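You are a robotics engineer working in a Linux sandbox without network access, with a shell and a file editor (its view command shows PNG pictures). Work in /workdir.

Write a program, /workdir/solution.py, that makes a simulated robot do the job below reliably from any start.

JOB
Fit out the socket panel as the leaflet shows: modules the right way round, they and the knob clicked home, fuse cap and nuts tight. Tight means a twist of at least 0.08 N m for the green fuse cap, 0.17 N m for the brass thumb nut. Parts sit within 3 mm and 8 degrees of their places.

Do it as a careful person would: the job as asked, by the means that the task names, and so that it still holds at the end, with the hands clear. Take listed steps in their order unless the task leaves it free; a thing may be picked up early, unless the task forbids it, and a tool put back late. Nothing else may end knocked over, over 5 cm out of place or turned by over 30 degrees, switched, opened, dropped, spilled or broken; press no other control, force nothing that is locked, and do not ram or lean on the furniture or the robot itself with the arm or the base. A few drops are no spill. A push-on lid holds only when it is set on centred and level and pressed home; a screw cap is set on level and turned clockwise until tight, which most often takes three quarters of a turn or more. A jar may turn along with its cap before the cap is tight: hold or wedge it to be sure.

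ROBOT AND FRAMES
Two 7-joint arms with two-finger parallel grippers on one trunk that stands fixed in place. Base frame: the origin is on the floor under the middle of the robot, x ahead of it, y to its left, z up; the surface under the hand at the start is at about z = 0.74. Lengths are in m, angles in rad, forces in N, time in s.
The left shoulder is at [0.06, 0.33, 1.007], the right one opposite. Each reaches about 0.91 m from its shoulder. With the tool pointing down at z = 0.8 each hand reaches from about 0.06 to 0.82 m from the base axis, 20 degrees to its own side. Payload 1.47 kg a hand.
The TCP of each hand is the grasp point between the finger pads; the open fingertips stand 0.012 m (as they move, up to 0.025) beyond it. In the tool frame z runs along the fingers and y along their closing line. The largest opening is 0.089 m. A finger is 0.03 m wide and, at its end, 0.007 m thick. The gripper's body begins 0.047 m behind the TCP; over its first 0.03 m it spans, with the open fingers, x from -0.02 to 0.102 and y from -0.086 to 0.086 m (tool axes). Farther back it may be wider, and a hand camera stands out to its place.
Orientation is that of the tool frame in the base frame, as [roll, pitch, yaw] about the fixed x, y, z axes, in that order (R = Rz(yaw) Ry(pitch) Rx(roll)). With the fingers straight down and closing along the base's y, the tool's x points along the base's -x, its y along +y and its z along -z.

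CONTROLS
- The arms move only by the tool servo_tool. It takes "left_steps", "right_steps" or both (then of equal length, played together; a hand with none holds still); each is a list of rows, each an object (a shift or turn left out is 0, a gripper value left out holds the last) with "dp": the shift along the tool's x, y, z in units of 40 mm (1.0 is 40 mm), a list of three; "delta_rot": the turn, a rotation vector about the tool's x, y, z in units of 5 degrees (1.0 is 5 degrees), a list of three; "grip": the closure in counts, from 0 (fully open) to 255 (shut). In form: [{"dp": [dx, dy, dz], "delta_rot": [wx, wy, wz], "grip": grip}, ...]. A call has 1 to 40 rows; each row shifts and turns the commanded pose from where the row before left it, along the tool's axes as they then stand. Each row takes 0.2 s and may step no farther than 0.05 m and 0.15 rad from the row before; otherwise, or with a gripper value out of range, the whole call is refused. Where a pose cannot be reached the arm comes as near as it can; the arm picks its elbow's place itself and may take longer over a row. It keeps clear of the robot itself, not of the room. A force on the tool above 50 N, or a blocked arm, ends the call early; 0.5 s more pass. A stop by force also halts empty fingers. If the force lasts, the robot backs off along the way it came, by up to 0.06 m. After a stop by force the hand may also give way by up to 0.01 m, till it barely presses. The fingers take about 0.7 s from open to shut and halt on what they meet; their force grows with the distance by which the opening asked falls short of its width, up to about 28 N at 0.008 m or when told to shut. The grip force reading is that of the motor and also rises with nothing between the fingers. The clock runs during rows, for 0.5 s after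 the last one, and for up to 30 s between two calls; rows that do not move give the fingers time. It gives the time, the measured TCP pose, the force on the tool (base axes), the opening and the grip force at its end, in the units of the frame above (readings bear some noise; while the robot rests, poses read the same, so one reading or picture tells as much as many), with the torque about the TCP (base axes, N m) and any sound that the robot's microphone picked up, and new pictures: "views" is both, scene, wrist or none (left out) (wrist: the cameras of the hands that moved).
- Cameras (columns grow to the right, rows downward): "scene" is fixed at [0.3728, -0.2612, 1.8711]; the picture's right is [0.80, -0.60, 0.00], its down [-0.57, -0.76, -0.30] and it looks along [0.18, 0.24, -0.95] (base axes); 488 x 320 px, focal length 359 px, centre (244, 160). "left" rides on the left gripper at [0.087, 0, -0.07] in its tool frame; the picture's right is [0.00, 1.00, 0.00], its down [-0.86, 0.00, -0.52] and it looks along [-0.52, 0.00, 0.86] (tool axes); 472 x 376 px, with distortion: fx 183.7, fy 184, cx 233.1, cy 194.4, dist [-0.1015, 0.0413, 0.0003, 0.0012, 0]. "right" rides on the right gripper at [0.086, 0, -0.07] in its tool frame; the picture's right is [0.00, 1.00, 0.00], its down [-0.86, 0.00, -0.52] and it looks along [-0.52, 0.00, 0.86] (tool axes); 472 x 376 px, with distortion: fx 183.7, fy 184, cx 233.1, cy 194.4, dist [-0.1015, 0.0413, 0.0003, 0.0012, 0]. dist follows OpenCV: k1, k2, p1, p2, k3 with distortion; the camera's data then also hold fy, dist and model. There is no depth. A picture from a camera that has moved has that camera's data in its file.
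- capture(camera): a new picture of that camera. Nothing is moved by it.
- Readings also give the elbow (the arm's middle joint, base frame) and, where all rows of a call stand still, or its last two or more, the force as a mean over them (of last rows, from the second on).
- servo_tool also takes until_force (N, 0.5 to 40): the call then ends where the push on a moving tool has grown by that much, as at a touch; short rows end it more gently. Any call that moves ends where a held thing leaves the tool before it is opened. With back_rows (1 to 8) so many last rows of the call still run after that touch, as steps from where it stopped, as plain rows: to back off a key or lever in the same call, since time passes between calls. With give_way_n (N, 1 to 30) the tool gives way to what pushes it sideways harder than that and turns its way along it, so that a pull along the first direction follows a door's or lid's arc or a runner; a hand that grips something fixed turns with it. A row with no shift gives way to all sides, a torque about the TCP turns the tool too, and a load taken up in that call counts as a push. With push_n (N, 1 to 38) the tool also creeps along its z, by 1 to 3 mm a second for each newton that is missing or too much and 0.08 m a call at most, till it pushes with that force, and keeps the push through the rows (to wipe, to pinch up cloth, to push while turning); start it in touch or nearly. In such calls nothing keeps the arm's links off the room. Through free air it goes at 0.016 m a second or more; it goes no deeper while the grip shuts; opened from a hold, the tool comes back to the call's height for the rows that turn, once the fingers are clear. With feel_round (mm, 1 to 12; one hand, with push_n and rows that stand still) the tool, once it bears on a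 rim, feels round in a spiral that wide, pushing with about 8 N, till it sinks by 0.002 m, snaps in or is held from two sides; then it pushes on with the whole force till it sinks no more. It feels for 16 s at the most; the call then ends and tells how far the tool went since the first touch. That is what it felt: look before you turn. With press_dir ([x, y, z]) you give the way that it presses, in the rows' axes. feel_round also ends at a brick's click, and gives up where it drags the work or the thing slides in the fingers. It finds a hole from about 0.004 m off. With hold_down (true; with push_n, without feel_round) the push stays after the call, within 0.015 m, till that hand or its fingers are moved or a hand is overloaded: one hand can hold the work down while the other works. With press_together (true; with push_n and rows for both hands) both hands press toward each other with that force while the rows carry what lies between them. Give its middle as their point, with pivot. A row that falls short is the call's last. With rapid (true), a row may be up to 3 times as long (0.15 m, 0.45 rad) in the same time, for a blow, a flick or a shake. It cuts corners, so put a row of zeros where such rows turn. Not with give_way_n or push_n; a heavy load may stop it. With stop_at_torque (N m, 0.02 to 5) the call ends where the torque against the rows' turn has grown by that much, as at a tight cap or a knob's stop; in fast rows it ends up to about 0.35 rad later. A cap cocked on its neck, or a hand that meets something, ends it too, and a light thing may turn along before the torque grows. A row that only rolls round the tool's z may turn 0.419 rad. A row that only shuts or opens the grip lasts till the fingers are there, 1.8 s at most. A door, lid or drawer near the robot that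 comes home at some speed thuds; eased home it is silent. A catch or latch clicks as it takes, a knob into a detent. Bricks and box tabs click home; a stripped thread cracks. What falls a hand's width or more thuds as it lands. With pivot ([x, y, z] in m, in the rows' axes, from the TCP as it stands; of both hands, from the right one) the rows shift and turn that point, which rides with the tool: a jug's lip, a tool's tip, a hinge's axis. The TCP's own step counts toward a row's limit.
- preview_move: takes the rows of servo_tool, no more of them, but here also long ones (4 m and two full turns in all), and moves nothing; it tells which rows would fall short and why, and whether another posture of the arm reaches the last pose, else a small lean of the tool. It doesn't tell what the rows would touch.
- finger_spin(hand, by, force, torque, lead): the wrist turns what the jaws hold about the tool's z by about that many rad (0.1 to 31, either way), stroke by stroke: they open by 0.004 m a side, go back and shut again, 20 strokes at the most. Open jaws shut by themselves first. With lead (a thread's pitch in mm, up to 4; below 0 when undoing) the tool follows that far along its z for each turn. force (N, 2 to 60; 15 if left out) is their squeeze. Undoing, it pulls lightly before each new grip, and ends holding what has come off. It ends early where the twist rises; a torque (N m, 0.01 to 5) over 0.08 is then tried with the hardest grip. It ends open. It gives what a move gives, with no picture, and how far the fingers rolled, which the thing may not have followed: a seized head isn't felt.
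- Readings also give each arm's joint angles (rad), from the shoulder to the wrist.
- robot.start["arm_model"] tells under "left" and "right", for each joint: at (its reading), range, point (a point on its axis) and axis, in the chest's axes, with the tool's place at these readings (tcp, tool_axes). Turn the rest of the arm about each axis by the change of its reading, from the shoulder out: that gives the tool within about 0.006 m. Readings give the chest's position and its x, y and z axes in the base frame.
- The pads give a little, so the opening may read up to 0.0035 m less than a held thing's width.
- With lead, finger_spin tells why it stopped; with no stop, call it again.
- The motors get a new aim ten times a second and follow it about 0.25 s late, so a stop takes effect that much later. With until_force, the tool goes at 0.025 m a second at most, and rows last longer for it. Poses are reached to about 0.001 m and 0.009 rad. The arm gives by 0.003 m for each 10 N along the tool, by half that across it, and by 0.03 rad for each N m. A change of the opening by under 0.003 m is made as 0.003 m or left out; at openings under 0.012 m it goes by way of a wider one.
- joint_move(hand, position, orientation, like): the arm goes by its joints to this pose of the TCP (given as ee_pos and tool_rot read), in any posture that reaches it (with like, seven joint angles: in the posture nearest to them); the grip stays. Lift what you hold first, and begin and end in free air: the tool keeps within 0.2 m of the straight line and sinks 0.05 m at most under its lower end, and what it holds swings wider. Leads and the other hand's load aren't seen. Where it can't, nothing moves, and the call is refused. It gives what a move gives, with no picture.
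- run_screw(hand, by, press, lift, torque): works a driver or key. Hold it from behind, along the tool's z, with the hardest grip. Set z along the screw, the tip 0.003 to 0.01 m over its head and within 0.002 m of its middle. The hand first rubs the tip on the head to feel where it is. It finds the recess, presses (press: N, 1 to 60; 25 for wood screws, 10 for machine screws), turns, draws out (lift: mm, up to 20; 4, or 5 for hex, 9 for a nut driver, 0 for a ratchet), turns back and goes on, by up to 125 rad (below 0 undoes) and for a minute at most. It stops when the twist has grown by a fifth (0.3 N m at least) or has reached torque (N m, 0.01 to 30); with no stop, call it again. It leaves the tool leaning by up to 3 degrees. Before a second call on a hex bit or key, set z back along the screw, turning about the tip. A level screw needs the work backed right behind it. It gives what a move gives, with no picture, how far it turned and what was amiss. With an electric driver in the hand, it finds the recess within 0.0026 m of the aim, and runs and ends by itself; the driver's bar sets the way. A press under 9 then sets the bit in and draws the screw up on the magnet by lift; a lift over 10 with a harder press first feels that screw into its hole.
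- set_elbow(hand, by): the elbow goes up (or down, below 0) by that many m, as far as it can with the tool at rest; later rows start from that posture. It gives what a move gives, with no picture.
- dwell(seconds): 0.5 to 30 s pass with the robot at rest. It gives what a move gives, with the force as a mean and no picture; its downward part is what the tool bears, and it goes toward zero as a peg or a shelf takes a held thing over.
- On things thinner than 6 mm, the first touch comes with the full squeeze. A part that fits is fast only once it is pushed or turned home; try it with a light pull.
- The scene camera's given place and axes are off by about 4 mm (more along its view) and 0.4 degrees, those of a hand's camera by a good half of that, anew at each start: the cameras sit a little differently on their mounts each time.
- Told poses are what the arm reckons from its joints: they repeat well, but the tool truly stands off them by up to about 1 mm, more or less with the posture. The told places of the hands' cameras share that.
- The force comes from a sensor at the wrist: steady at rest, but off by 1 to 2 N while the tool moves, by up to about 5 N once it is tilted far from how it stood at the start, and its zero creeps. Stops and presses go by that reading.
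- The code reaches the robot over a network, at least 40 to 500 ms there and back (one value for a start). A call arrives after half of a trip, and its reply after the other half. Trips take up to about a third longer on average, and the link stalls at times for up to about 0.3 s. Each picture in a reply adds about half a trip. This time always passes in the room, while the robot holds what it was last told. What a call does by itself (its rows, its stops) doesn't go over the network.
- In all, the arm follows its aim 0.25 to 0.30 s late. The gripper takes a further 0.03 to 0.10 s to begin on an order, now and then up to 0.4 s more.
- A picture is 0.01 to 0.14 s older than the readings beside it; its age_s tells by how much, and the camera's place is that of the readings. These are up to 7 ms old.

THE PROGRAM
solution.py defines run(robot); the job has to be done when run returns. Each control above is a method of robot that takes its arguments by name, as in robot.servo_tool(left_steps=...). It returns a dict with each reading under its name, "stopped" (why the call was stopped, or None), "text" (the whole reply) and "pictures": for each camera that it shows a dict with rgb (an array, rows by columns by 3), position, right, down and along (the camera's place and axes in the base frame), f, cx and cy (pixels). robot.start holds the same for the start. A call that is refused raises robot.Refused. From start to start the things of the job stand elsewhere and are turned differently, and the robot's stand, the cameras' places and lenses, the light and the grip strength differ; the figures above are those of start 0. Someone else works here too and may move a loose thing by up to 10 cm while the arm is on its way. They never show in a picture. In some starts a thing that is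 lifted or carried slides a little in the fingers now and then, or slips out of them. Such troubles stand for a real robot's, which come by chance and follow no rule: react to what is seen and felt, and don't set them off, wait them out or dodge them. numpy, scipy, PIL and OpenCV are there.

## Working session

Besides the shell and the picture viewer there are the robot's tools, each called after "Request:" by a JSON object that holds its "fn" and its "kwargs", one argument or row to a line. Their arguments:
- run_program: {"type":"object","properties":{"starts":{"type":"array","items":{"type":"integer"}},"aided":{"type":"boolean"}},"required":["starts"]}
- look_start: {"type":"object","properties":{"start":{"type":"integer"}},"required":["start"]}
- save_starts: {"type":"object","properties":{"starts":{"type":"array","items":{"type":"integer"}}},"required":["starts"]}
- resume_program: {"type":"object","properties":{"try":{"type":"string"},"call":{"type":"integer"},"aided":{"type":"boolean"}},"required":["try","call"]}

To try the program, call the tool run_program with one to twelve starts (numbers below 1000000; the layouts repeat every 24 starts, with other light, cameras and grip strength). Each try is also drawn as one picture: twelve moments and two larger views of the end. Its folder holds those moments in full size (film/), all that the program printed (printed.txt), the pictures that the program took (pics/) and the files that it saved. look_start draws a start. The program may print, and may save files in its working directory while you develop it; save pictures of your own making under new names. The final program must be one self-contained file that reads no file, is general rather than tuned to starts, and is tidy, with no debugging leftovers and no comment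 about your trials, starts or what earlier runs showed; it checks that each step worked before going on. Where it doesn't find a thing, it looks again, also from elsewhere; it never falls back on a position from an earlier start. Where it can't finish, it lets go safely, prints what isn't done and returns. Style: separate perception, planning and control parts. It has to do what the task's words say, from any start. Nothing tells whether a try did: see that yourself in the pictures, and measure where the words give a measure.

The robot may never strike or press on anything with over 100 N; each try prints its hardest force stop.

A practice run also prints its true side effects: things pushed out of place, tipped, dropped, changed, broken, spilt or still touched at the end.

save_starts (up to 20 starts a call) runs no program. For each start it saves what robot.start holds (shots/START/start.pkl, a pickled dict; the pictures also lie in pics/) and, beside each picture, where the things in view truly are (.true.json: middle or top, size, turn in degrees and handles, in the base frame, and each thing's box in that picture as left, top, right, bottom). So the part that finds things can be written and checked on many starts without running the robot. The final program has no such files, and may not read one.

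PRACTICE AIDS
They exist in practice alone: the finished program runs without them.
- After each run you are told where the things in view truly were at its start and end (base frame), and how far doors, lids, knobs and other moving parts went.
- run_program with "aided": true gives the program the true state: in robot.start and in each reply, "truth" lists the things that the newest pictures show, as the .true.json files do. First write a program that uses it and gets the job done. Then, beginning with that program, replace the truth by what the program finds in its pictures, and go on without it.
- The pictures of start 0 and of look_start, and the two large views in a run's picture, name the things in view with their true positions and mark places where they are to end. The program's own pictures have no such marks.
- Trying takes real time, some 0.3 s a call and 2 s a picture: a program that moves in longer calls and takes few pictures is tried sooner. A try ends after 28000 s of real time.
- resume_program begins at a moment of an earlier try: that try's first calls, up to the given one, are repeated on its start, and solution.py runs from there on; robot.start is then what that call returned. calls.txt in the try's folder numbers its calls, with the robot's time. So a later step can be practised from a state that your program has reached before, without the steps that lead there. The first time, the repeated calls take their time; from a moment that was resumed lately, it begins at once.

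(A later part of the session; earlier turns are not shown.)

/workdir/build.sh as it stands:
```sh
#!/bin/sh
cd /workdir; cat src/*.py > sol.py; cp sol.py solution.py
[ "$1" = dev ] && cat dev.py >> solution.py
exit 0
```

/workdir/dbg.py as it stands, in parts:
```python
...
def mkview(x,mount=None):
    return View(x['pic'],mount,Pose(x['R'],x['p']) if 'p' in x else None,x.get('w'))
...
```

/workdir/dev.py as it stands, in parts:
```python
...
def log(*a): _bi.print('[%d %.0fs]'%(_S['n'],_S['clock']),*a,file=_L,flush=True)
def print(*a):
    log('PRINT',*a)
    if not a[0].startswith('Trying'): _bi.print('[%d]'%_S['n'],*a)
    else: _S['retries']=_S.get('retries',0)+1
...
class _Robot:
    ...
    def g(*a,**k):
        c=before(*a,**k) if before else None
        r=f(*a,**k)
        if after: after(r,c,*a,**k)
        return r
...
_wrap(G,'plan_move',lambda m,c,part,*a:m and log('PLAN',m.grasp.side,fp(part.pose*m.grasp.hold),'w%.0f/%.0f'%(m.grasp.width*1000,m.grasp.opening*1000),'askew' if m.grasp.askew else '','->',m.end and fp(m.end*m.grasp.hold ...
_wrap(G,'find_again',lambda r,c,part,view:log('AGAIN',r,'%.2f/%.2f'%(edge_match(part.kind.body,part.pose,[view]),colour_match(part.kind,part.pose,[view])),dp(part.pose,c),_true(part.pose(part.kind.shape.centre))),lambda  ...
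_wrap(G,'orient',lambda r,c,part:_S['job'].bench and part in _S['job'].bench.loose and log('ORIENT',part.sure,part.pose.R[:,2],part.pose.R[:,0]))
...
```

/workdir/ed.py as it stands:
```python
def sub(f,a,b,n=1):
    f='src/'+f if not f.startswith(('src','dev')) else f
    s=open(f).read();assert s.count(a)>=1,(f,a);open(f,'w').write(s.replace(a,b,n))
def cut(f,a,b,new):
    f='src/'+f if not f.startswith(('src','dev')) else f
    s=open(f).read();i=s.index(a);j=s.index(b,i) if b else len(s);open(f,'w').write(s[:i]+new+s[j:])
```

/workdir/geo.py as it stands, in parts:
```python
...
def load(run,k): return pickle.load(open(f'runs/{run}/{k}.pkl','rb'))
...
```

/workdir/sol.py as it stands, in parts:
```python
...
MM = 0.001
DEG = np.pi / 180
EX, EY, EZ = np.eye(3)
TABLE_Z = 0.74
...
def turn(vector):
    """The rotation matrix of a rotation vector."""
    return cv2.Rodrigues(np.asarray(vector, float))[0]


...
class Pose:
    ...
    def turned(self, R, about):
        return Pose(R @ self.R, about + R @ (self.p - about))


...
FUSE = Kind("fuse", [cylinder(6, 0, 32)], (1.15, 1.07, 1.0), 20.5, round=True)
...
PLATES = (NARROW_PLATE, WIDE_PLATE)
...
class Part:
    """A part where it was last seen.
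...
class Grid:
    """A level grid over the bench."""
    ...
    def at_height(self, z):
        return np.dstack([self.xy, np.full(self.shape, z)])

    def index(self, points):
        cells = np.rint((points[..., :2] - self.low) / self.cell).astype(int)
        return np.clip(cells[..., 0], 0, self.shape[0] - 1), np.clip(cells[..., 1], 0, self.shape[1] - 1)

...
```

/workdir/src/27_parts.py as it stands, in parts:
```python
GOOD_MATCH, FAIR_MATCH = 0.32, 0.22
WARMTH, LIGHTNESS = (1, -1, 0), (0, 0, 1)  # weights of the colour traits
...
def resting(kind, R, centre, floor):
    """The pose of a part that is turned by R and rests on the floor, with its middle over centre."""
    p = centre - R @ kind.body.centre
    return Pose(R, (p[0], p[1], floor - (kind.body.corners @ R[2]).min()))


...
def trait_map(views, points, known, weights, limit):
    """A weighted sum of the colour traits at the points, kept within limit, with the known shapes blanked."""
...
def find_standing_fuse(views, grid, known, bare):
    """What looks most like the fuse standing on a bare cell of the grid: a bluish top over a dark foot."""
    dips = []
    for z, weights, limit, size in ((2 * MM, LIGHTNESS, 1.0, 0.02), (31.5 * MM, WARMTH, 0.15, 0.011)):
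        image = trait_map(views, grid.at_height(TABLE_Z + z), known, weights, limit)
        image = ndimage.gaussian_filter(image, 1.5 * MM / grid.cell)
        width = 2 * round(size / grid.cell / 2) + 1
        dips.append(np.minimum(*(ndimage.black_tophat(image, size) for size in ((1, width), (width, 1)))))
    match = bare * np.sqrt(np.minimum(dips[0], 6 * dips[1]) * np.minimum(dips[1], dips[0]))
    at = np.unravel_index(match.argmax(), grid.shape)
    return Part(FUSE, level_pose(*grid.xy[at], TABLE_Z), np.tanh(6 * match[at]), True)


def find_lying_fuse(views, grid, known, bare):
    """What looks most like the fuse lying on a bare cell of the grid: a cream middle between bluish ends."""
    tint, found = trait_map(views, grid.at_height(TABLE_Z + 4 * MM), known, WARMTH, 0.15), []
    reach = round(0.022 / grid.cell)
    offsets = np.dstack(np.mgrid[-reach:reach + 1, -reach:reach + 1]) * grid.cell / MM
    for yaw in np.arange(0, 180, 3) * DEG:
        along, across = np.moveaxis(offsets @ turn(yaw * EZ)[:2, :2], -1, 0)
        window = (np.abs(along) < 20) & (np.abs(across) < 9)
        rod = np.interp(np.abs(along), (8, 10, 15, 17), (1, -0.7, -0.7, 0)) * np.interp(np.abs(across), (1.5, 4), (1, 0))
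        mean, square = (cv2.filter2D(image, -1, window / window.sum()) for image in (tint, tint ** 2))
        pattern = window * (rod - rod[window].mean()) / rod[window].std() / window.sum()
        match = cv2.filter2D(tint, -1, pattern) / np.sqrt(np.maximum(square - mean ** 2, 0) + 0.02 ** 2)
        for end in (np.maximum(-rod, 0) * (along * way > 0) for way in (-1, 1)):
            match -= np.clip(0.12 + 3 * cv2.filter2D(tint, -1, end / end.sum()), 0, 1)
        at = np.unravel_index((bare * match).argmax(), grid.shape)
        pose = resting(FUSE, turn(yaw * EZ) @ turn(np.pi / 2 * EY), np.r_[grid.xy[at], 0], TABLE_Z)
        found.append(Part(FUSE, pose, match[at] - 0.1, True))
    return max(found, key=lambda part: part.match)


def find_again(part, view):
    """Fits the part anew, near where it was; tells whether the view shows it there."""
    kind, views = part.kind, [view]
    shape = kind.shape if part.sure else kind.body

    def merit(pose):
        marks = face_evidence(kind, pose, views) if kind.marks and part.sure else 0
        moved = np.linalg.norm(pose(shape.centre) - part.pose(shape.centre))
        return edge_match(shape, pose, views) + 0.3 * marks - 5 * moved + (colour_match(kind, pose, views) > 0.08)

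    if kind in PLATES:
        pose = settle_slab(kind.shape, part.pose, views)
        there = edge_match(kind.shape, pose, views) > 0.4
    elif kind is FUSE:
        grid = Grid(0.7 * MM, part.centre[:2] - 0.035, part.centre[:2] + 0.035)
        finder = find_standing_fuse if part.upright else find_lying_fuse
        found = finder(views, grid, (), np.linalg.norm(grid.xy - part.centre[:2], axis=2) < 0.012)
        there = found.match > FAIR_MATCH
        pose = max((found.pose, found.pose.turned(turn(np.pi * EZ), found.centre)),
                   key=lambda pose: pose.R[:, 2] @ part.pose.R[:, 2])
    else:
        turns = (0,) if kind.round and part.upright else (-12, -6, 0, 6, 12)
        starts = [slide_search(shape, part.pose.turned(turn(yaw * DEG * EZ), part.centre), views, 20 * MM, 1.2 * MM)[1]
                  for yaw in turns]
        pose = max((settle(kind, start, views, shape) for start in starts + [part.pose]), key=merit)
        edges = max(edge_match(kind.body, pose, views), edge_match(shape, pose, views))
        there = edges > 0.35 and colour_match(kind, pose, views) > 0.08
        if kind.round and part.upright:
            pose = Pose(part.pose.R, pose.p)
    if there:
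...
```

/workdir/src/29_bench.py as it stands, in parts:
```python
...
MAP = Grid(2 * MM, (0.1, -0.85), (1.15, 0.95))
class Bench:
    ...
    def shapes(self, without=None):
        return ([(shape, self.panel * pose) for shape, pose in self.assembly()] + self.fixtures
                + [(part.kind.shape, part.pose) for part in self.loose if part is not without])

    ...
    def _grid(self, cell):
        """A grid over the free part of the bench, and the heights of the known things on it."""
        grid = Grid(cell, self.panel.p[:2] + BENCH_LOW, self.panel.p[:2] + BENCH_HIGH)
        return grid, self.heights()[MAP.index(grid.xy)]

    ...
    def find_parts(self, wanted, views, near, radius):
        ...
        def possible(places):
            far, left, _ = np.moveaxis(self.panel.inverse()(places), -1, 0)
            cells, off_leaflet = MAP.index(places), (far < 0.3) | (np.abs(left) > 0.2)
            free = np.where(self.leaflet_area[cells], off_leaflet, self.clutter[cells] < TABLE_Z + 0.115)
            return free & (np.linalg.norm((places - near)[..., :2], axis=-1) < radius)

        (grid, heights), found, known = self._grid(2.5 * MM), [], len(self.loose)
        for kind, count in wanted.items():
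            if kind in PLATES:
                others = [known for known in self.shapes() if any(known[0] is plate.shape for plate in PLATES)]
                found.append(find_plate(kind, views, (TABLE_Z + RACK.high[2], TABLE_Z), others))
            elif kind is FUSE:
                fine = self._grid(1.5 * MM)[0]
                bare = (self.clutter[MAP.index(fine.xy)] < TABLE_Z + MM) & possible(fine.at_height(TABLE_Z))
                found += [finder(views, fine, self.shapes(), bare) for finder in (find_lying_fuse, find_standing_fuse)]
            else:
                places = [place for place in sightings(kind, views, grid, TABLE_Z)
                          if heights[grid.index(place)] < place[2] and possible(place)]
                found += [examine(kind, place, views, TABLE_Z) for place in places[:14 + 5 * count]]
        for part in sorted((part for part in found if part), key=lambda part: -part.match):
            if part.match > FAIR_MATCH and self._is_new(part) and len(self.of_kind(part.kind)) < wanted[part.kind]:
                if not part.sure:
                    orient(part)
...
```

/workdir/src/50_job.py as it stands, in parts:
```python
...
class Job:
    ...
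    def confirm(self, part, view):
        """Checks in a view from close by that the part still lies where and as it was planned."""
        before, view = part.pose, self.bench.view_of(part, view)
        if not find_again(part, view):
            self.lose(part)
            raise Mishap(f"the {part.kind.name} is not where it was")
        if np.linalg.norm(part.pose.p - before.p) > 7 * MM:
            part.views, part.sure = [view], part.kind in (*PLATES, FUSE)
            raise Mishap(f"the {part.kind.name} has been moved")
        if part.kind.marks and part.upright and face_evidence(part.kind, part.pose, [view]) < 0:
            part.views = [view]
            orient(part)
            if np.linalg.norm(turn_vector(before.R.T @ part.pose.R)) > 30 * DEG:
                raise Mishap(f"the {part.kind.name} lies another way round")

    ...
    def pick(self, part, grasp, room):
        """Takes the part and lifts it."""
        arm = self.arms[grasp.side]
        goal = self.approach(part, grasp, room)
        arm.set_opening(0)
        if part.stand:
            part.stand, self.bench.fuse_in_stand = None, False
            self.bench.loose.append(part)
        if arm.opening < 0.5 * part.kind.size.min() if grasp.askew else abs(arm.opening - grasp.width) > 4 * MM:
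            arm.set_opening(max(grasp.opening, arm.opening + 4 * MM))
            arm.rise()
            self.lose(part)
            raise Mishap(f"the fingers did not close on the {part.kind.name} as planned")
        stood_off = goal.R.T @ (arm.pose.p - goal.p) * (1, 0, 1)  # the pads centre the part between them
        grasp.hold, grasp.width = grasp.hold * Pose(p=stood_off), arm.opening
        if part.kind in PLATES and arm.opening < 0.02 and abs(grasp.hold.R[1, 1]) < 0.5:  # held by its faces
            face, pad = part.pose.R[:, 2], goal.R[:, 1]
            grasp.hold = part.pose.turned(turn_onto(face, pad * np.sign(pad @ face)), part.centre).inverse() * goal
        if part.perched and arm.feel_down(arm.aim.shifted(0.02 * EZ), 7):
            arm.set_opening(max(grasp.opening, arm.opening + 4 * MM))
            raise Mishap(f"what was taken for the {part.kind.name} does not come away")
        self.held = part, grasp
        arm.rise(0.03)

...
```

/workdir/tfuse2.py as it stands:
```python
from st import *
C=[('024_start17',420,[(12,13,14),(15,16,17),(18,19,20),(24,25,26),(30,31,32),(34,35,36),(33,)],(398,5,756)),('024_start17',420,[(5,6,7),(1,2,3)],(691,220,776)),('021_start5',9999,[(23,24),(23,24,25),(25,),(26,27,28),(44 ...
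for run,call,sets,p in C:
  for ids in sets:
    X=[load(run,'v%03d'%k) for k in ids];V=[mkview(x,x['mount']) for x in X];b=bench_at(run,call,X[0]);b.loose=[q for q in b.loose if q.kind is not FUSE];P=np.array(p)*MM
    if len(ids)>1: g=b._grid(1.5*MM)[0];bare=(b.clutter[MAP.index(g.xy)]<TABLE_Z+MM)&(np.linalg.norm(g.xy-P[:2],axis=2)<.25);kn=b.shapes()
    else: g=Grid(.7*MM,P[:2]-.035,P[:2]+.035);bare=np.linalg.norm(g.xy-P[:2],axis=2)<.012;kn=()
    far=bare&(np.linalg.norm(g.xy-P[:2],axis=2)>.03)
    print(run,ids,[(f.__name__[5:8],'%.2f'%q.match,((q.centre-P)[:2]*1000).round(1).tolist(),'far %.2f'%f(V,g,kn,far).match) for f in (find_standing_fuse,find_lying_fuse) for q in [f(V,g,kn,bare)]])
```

View /workdir/v/a.png

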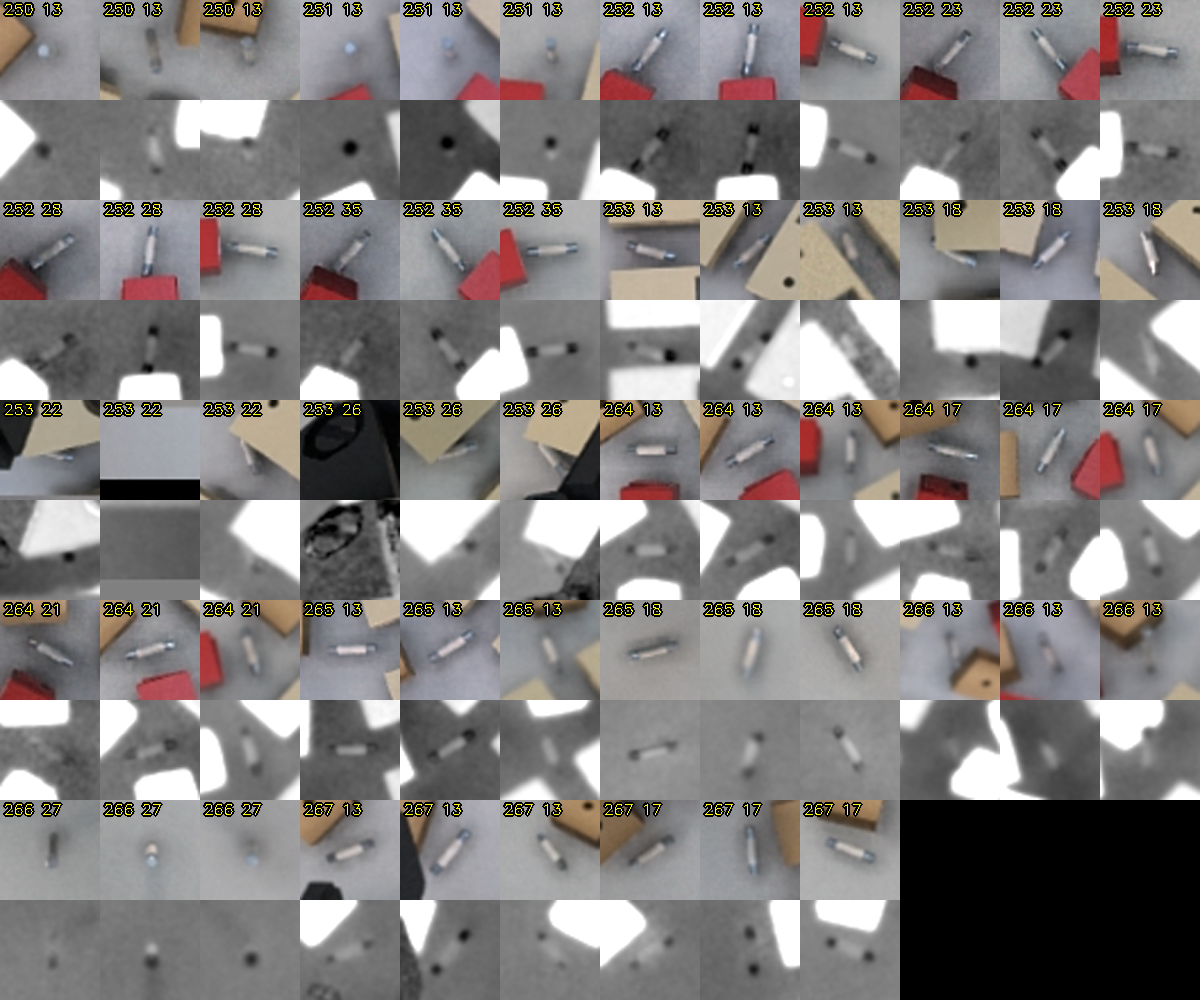

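```bash
cd /workdir && cat > e.py <<'E'
from ed import *
cut('27_parts.py','def find_lying_fuse(','def find_again(','''def find_lying_fuse(views, grid, known, bare):
    """What looks most like the fuse lying on a bare cell of the grid: a light cream middle between bluish ends."""
    def mean(image, weights):
        return cv2.filter2D(image, -1, weights / weights.sum())

    points, found = grid.at_height(TABLE_Z + 4 * MM), []
    tint, light = trait_map(views, points, known, WARMTH, 0.15), trait_map(views, points, known, LIGHTNESS, 2.0)
    reach = round(0.022 / grid.cell)
    offsets = np.dstack(np.mgrid[-reach:reach + 1, -reach:reach + 1]) * grid.cell / MM
    for yaw in np.arange(0, 180, 3) * DEG:
        along, across = np.moveaxis(offsets @ turn(yaw * EZ)[:2, :2], -1, 0)
        window = (abs(along) < 20) & (abs(across) < 9)
        rod = np.interp(abs(along), (8, 10, 15, 17), (1, -0.7, -0.7, 0)) * np.interp(abs(across), (1.5, 4), (1, 0))
        level, square = mean(tint, window), mean(tint ** 2, window)
        pattern = window * (rod - rod[window].mean()) / rod[window].std() / window.sum()
        match = cv2.filter2D(tint, -1, pattern) / np.sqrt(np.maximum(square - level ** 2, 0) + 0.02 ** 2)
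        for way in (-1, 1):
            match -= np.clip(0.12 + 3 * (mean(tint, np.maximum(-rod, 0) * (along * way > 0)) - level), 0, 1)
        flanks = window & (abs(along) < 10) & (abs(across) > 4)
        match -= np.clip(0.2 - 2 * (mean(light, np.maximum(rod, 0)) - mean(light, flanks)), 0, 1)
        at = np.unravel_index((bare * match).argmax(), grid.shape)
        pose = resting(FUSE, turn(yaw * EZ) @ turn(np.pi / 2 * EY), np.r_[grid.xy[at], 0], TABLE_Z)
        found.append(Part(FUSE, pose, bare[at] * match[at] - 0.08, True))
    return max(found, key=lambda part: part.match)


''')
sub('27_parts.py','''        there = found.match > FAIR_MATCH
        pose = max((found.pose, found.pose.turned(turn(np.pi * EZ), found.centre)),
                   key=lambda pose: pose.R[:, 2] @ part.pose.R[:, 2])
''','''        pose = max((found.pose, found.pose.turned(turn(np.pi * EZ), found.centre)),
                   key=lambda pose: pose.R[:, 2] @ part.pose.R[:, 2])
        there = found.match > 0.15 and np.linalg.norm(pose.p - part.pose.p) < 7 * MM
''')
sub('50_job.py','part.kind in (*PLATES, FUSE)','part.kind in PLATES')
E
python e.py; ./build.sh; python tfuse3.py 025_start{0,1,2,3} 026_start{4,5,6,7} 024_start17| sed "s/'e0...', //g"; cat > tfuse4.py <<'E'
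from st import *
import sys
for run in sys.argv[1:]:
    L=open(f'runs/{run}/log.txt').read().split('\n');o=[]
    for i,l in enumerate(L):
        if 'AGAIN' in l and ' view ' in L[i-1]:
            x=load(run,'v%03d'%int(L[i-1].split()[3]));T=[t for t in x['truth'] if 'cartridge' in t['name']]
            if not T or T[0]['centre'][2]>.758: continue
            P=np.array(T[0]['centre']);g=Grid(.7*MM,P[:2]-.035,P[:2]+.035);bare=np.linalg.norm(g.xy-P[:2],axis=2)<.012;V=[mkview(x,x['mount'])]
            o.append('t%d s%.2f l%.2f'%(T[0]['tilt'],*[f(V,g,(),bare).match for f in (find_standing_fuse,find_lying_fuse)]))
    print(run,' | '.join(o[:10]))
E
python tfuse4.py 025_start{0,1,2} 026_start{4,5,6,7}; python tfuse2.py | tail -9
```

```text
025_start0 [13, 14, 15] tilt 0 [('sta', '0.49', [1.0, 0.0]), ('lyi', '-0.08', [-60.0, -60.0])]
025_start1 [13, 14, 15] tilt 0 [('sta', '0.48', [-2.0, -1.0]), ('lyi', '0.09', [-21.0, -1.0])]
025_start2 [13, 14, 15] tilt 90 [('sta', '0.28', [-9.0, 0.0]), ('lyi', '0.48', [1.0, -1.0])]
025_start2 [23, 24, 25] tilt 90 [('sta', '0.32', [-5.0, 15.0]), ('lyi', '0.53', [1.0, -1.0])]
025_start2 [28, 29, 30] tilt 90 [('sta', '0.28', [1.0, -13.0]), ('lyi', '0.49', [1.0, -1.0])]
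025_start2 [35, 36, 37] tilt 90 [('sta', '0.45', [-11.0, 5.0]), ('lyi', '0.56', [1.0, -1.0])]
025_start3 [13, 14, 15] tilt 90 [('sta', '0.08', [-5.0, 9.0]), ('lyi', '0.60', [-0.0, 2.0])]
025_start3 [18, 19, 20] tilt 90 [('sta', '0.10', [-9.0, -4.0]), ('lyi', '0.18', [-5.0, -1.0])]
025_start3 [22, 23, 24] tilt 90 [('sta', '0.08', [-8.0, -13.0]), ('lyi', '-0.08', [-60.0, -60.0])]
025_start3 [26, 27, 28] tilt 90 [('sta', '0.04', [-11.0, -21.0]), ('lyi', '-0.01', [-2.0, -22.0])]
026_start4 [13, 14, 15] tilt 90 [('sta', '0.29', [4.0, 0.0]), ('lyi', '0.60', [-0.0, 0.0])]
026_start4 [17, 18, 19] tilt 90 [('sta', '0.27', [4.0, 17.0]), ('lyi', '0.59', [-0.0, 0.0])]
026_start4 [21, 22, 23] tilt 90 [('sta', '0.25', [-9.0, -4.0]), ('lyi', '0.42', [-0.0, 0.0])]
026_start5 [13, 14, 15] tilt 90 [('sta', '0.14', [-6.0, -21.0]), ('lyi', '0.59', [1.0, -1.0])]
026_start5 [18, 19, 20] tilt 90 [('sta', '0.29', [-1.0, -19.0]), ('lyi', '0.60', [0.0, -1.0])]
026_start6 [13, 14, 15] tilt 0 [('sta', '0.04', [-11.0, 14.0]), ('lyi', '0.08', [6.0, 3.0])]
026_start6 [27, 28, 29] tilt 0 [('sta', '0.60', [0.0, 0.0]), ('lyi', '-0.08', [-60.0, -60.0])]
026_start7 [13, 14, 15] tilt 90 [('sta', '0.14', [-3.0, -18.0]), ('lyi', '0.56', [-0.0, 2.0])]
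026_start7 [17, 18, 19] tilt 90 [('sta', '0.26', [-6.0, 18.0]), ('lyi', '0.52', [-0.0, 0.0])]
024_start17 [12, 13, 14] tilt 0 [('sta', '0.62', [2.0, -1.0]), ('lyi', '-0.08', [-60.0, -60.0])]
024_start17 [18, 19, 20] tilt 0 [('sta', '0.59', [2.0, 0.0]), ('lyi', '-0.03', [-6.0, -7.0])]
024_start17 [24, 25, 26] tilt 0 [('sta', '0.62', [2.0, 0.0]), ('lyi', '0.03', [-6.0, -6.0])]
025_start0 t0 s0.42 l-0.08
025_start1 t0 s0.49 l0.25
025_start2 t90 s0.27 l0.06 | t90 s0.15 l0.14 | t90 s0.42 l0.22 | t90 s0.25 l0.31 | t90 s0.59 l0.06 | t90 s0.54 l0.14 | t90 s0.56 l0.25 | t90 s0.48 l-0.04 | t90 s0.19 l0.14 | t90 s0.58 l0.23
026_start4 t90 s0.20 l-0.08 | t90 s0.55 l-0.07 | t90 s0.28 l0.05 | t90 s0.14 l0.63
026_start5 t90 s0.42 l0.51 | t90 s0.22 l0.58
026_start6 t0 s0.52 l-0.04 | t0 s0.71 l0.01 | t0 s0.74 l-0.00 | t0 s0.70 l0.49 | t0 s0.64 l0.51 | t0 s0.68 l0.00 | t0 s0.71 l0.09 | t0 s0.67 l0.48 | t0 s0.67 l0.36 | t0 s0.65 l-0.06
026_start7 t90 s0.51 l0.55 | t90 s0.08 l0.56 | t90 s0.43 l0.44
024_start17 (5, 6, 7) [('sta', '0.17', [233.3, -85.4], 'far 0.17'), ('lyi', '0.27', [230.3, -91.4], 'far 0.27')]
024_start17 (1, 2, 3) [('sta', '0.35', [198.8, -94.4], 'far 0.35'), ('lyi', '0.36', [-8.2, -41.9], 'far 0.36')]
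021_start5 (23, 24) [('sta', '0.35', [11.5, -3.8], 'far 0.05'), ('lyi', '0.57', [1.0, -0.8], 'far 0.20')]
021_start5 (23, 24, 25) [('sta', '0.41', [1.0, -14.3], 'far 0.04'), ('lyi', '0.54', [1.0, -0.8], 'far 0.20')]
021_start5 (25,) [('sta', '0.12', [-0.0, -11.9], 'far 0.00'), ('lyi', '0.50', [1.4, -1.4], 'far -0.08')]
021_start5 (26, 27, 28) [('sta', '0.18', [-6.5, 5.2], 'far 0.09'), ('lyi', '0.55', [1.0, -0.8], 'far -0.08')]
021_start5 (44, 45, 46) [('sta', '0.41', [7.0, -0.8], 'far 0.08'), ('lyi', '0.53', [-2.0, -2.3], 'far 0.04')]
022_start16 (219, 220, 221) [('sta', '0.43', [-16.2, -164.6], 'far 0.43'), ('lyi', '0.16', [220.8, 67.9], 'far 0.16')]
022_start16 (222, 223, 224) [('sta', '0.20', [21.3, -8.6], 'far 0.13'), ('lyi', '0.40', [42.3, 141.4], 'far 0.40')]
```

```bash
cd /workdir && cat > e.py <<'E'
from ed import *
sub('27_parts.py','''def find_again(part, view):
    """Fits the part anew, near where it was; tells whether the view shows it there."""''','''def find_again(part, view, known=()):
    """Fits the part anew, near where it was among the known shapes; tells whether the view shows it there."""''')
sub('27_parts.py','finder(views, grid, (), ','finder(views, grid, known, ')
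sub('50_job.py','''        if not find_again(part, view):
''','''        if not find_again(part, view, self.bench.shapes(part)):
''')
sub('29_bench.py','''                fine = self._grid(1.5 * MM)[0]
                bare = (self.clutter[MAP.index(fine.xy)] < TABLE_Z + MM) & possible(fine.at_height(TABLE_Z))
''','''                fine, tops = self._grid(1.5 * MM)
                bare = np.maximum(tops, self.clutter[MAP.index(fine.xy)]) < TABLE_Z + MM
                bare &= possible(fine.at_height(TABLE_Z))
''')
sub('dev.py',"lambda r,c,part,view:log('AGAIN'","lambda r,c,part,view,*a:log('AGAIN'")
sub('dev.py',"lambda part,view:part.pose","lambda part,view,*a:part.pose")
E
python e.py; ./build.sh; sed -i 's/f(V,g,(),bare)/f(V,g,[(KINDS[n].shape,Pose(R,p)) for n,R,p in x["loose"] if n!="fuse"],bare)/' tfuse4.py; python tfuse4.py 025_start{0,1,2} 026_start{4,5,7}
```

```text
025_start0 t0 s0.49 l-0.08
025_start1 t0 s0.49 l0.25
025_start2 t90 s0.21 l0.13 | t90 s0.18 l0.19 | t90 s0.38 l0.29 | t90 s0.23 l0.42 | t90 s0.53 l0.12 | t90 s0.54 l0.28 | t90 s0.62 l0.45 | t90 s0.78 l0.11 | t90 s0.22 l0.23 | t90 s0.57 l0.29
026_start4 t90 s0.20 l-0.08 | t90 s0.55 l-0.07 | t90 s0.28 l0.05 | t90 s0.14 l0.63
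026_start5 t90 s0.42 l0.51 | t90 s0.22 l0.58
026_start7 t90 s0.74 l0.55 | t90 s0.09 l0.56 | t90 s0.43 l0.44
```

```bash
cd /workdir && cat > e.py <<'E'
from ed import *
sub('27_parts.py','finder(views, grid, known, ','finder(part.views + views, grid, known, ')
sub('27_parts.py','bare[at] * match[at] - 0.08, True))','bare[at] * match[at] - 0.08, True, list(views)))')
sub('27_parts.py','np.tanh(6 * match[at]), True)','np.tanh(6 * match[at]), True, list(views))')
E
python e.py; ./build.sh dev; cp -r src src_027; awk 'length>120' src/*.py
```

```text
(no output)
```

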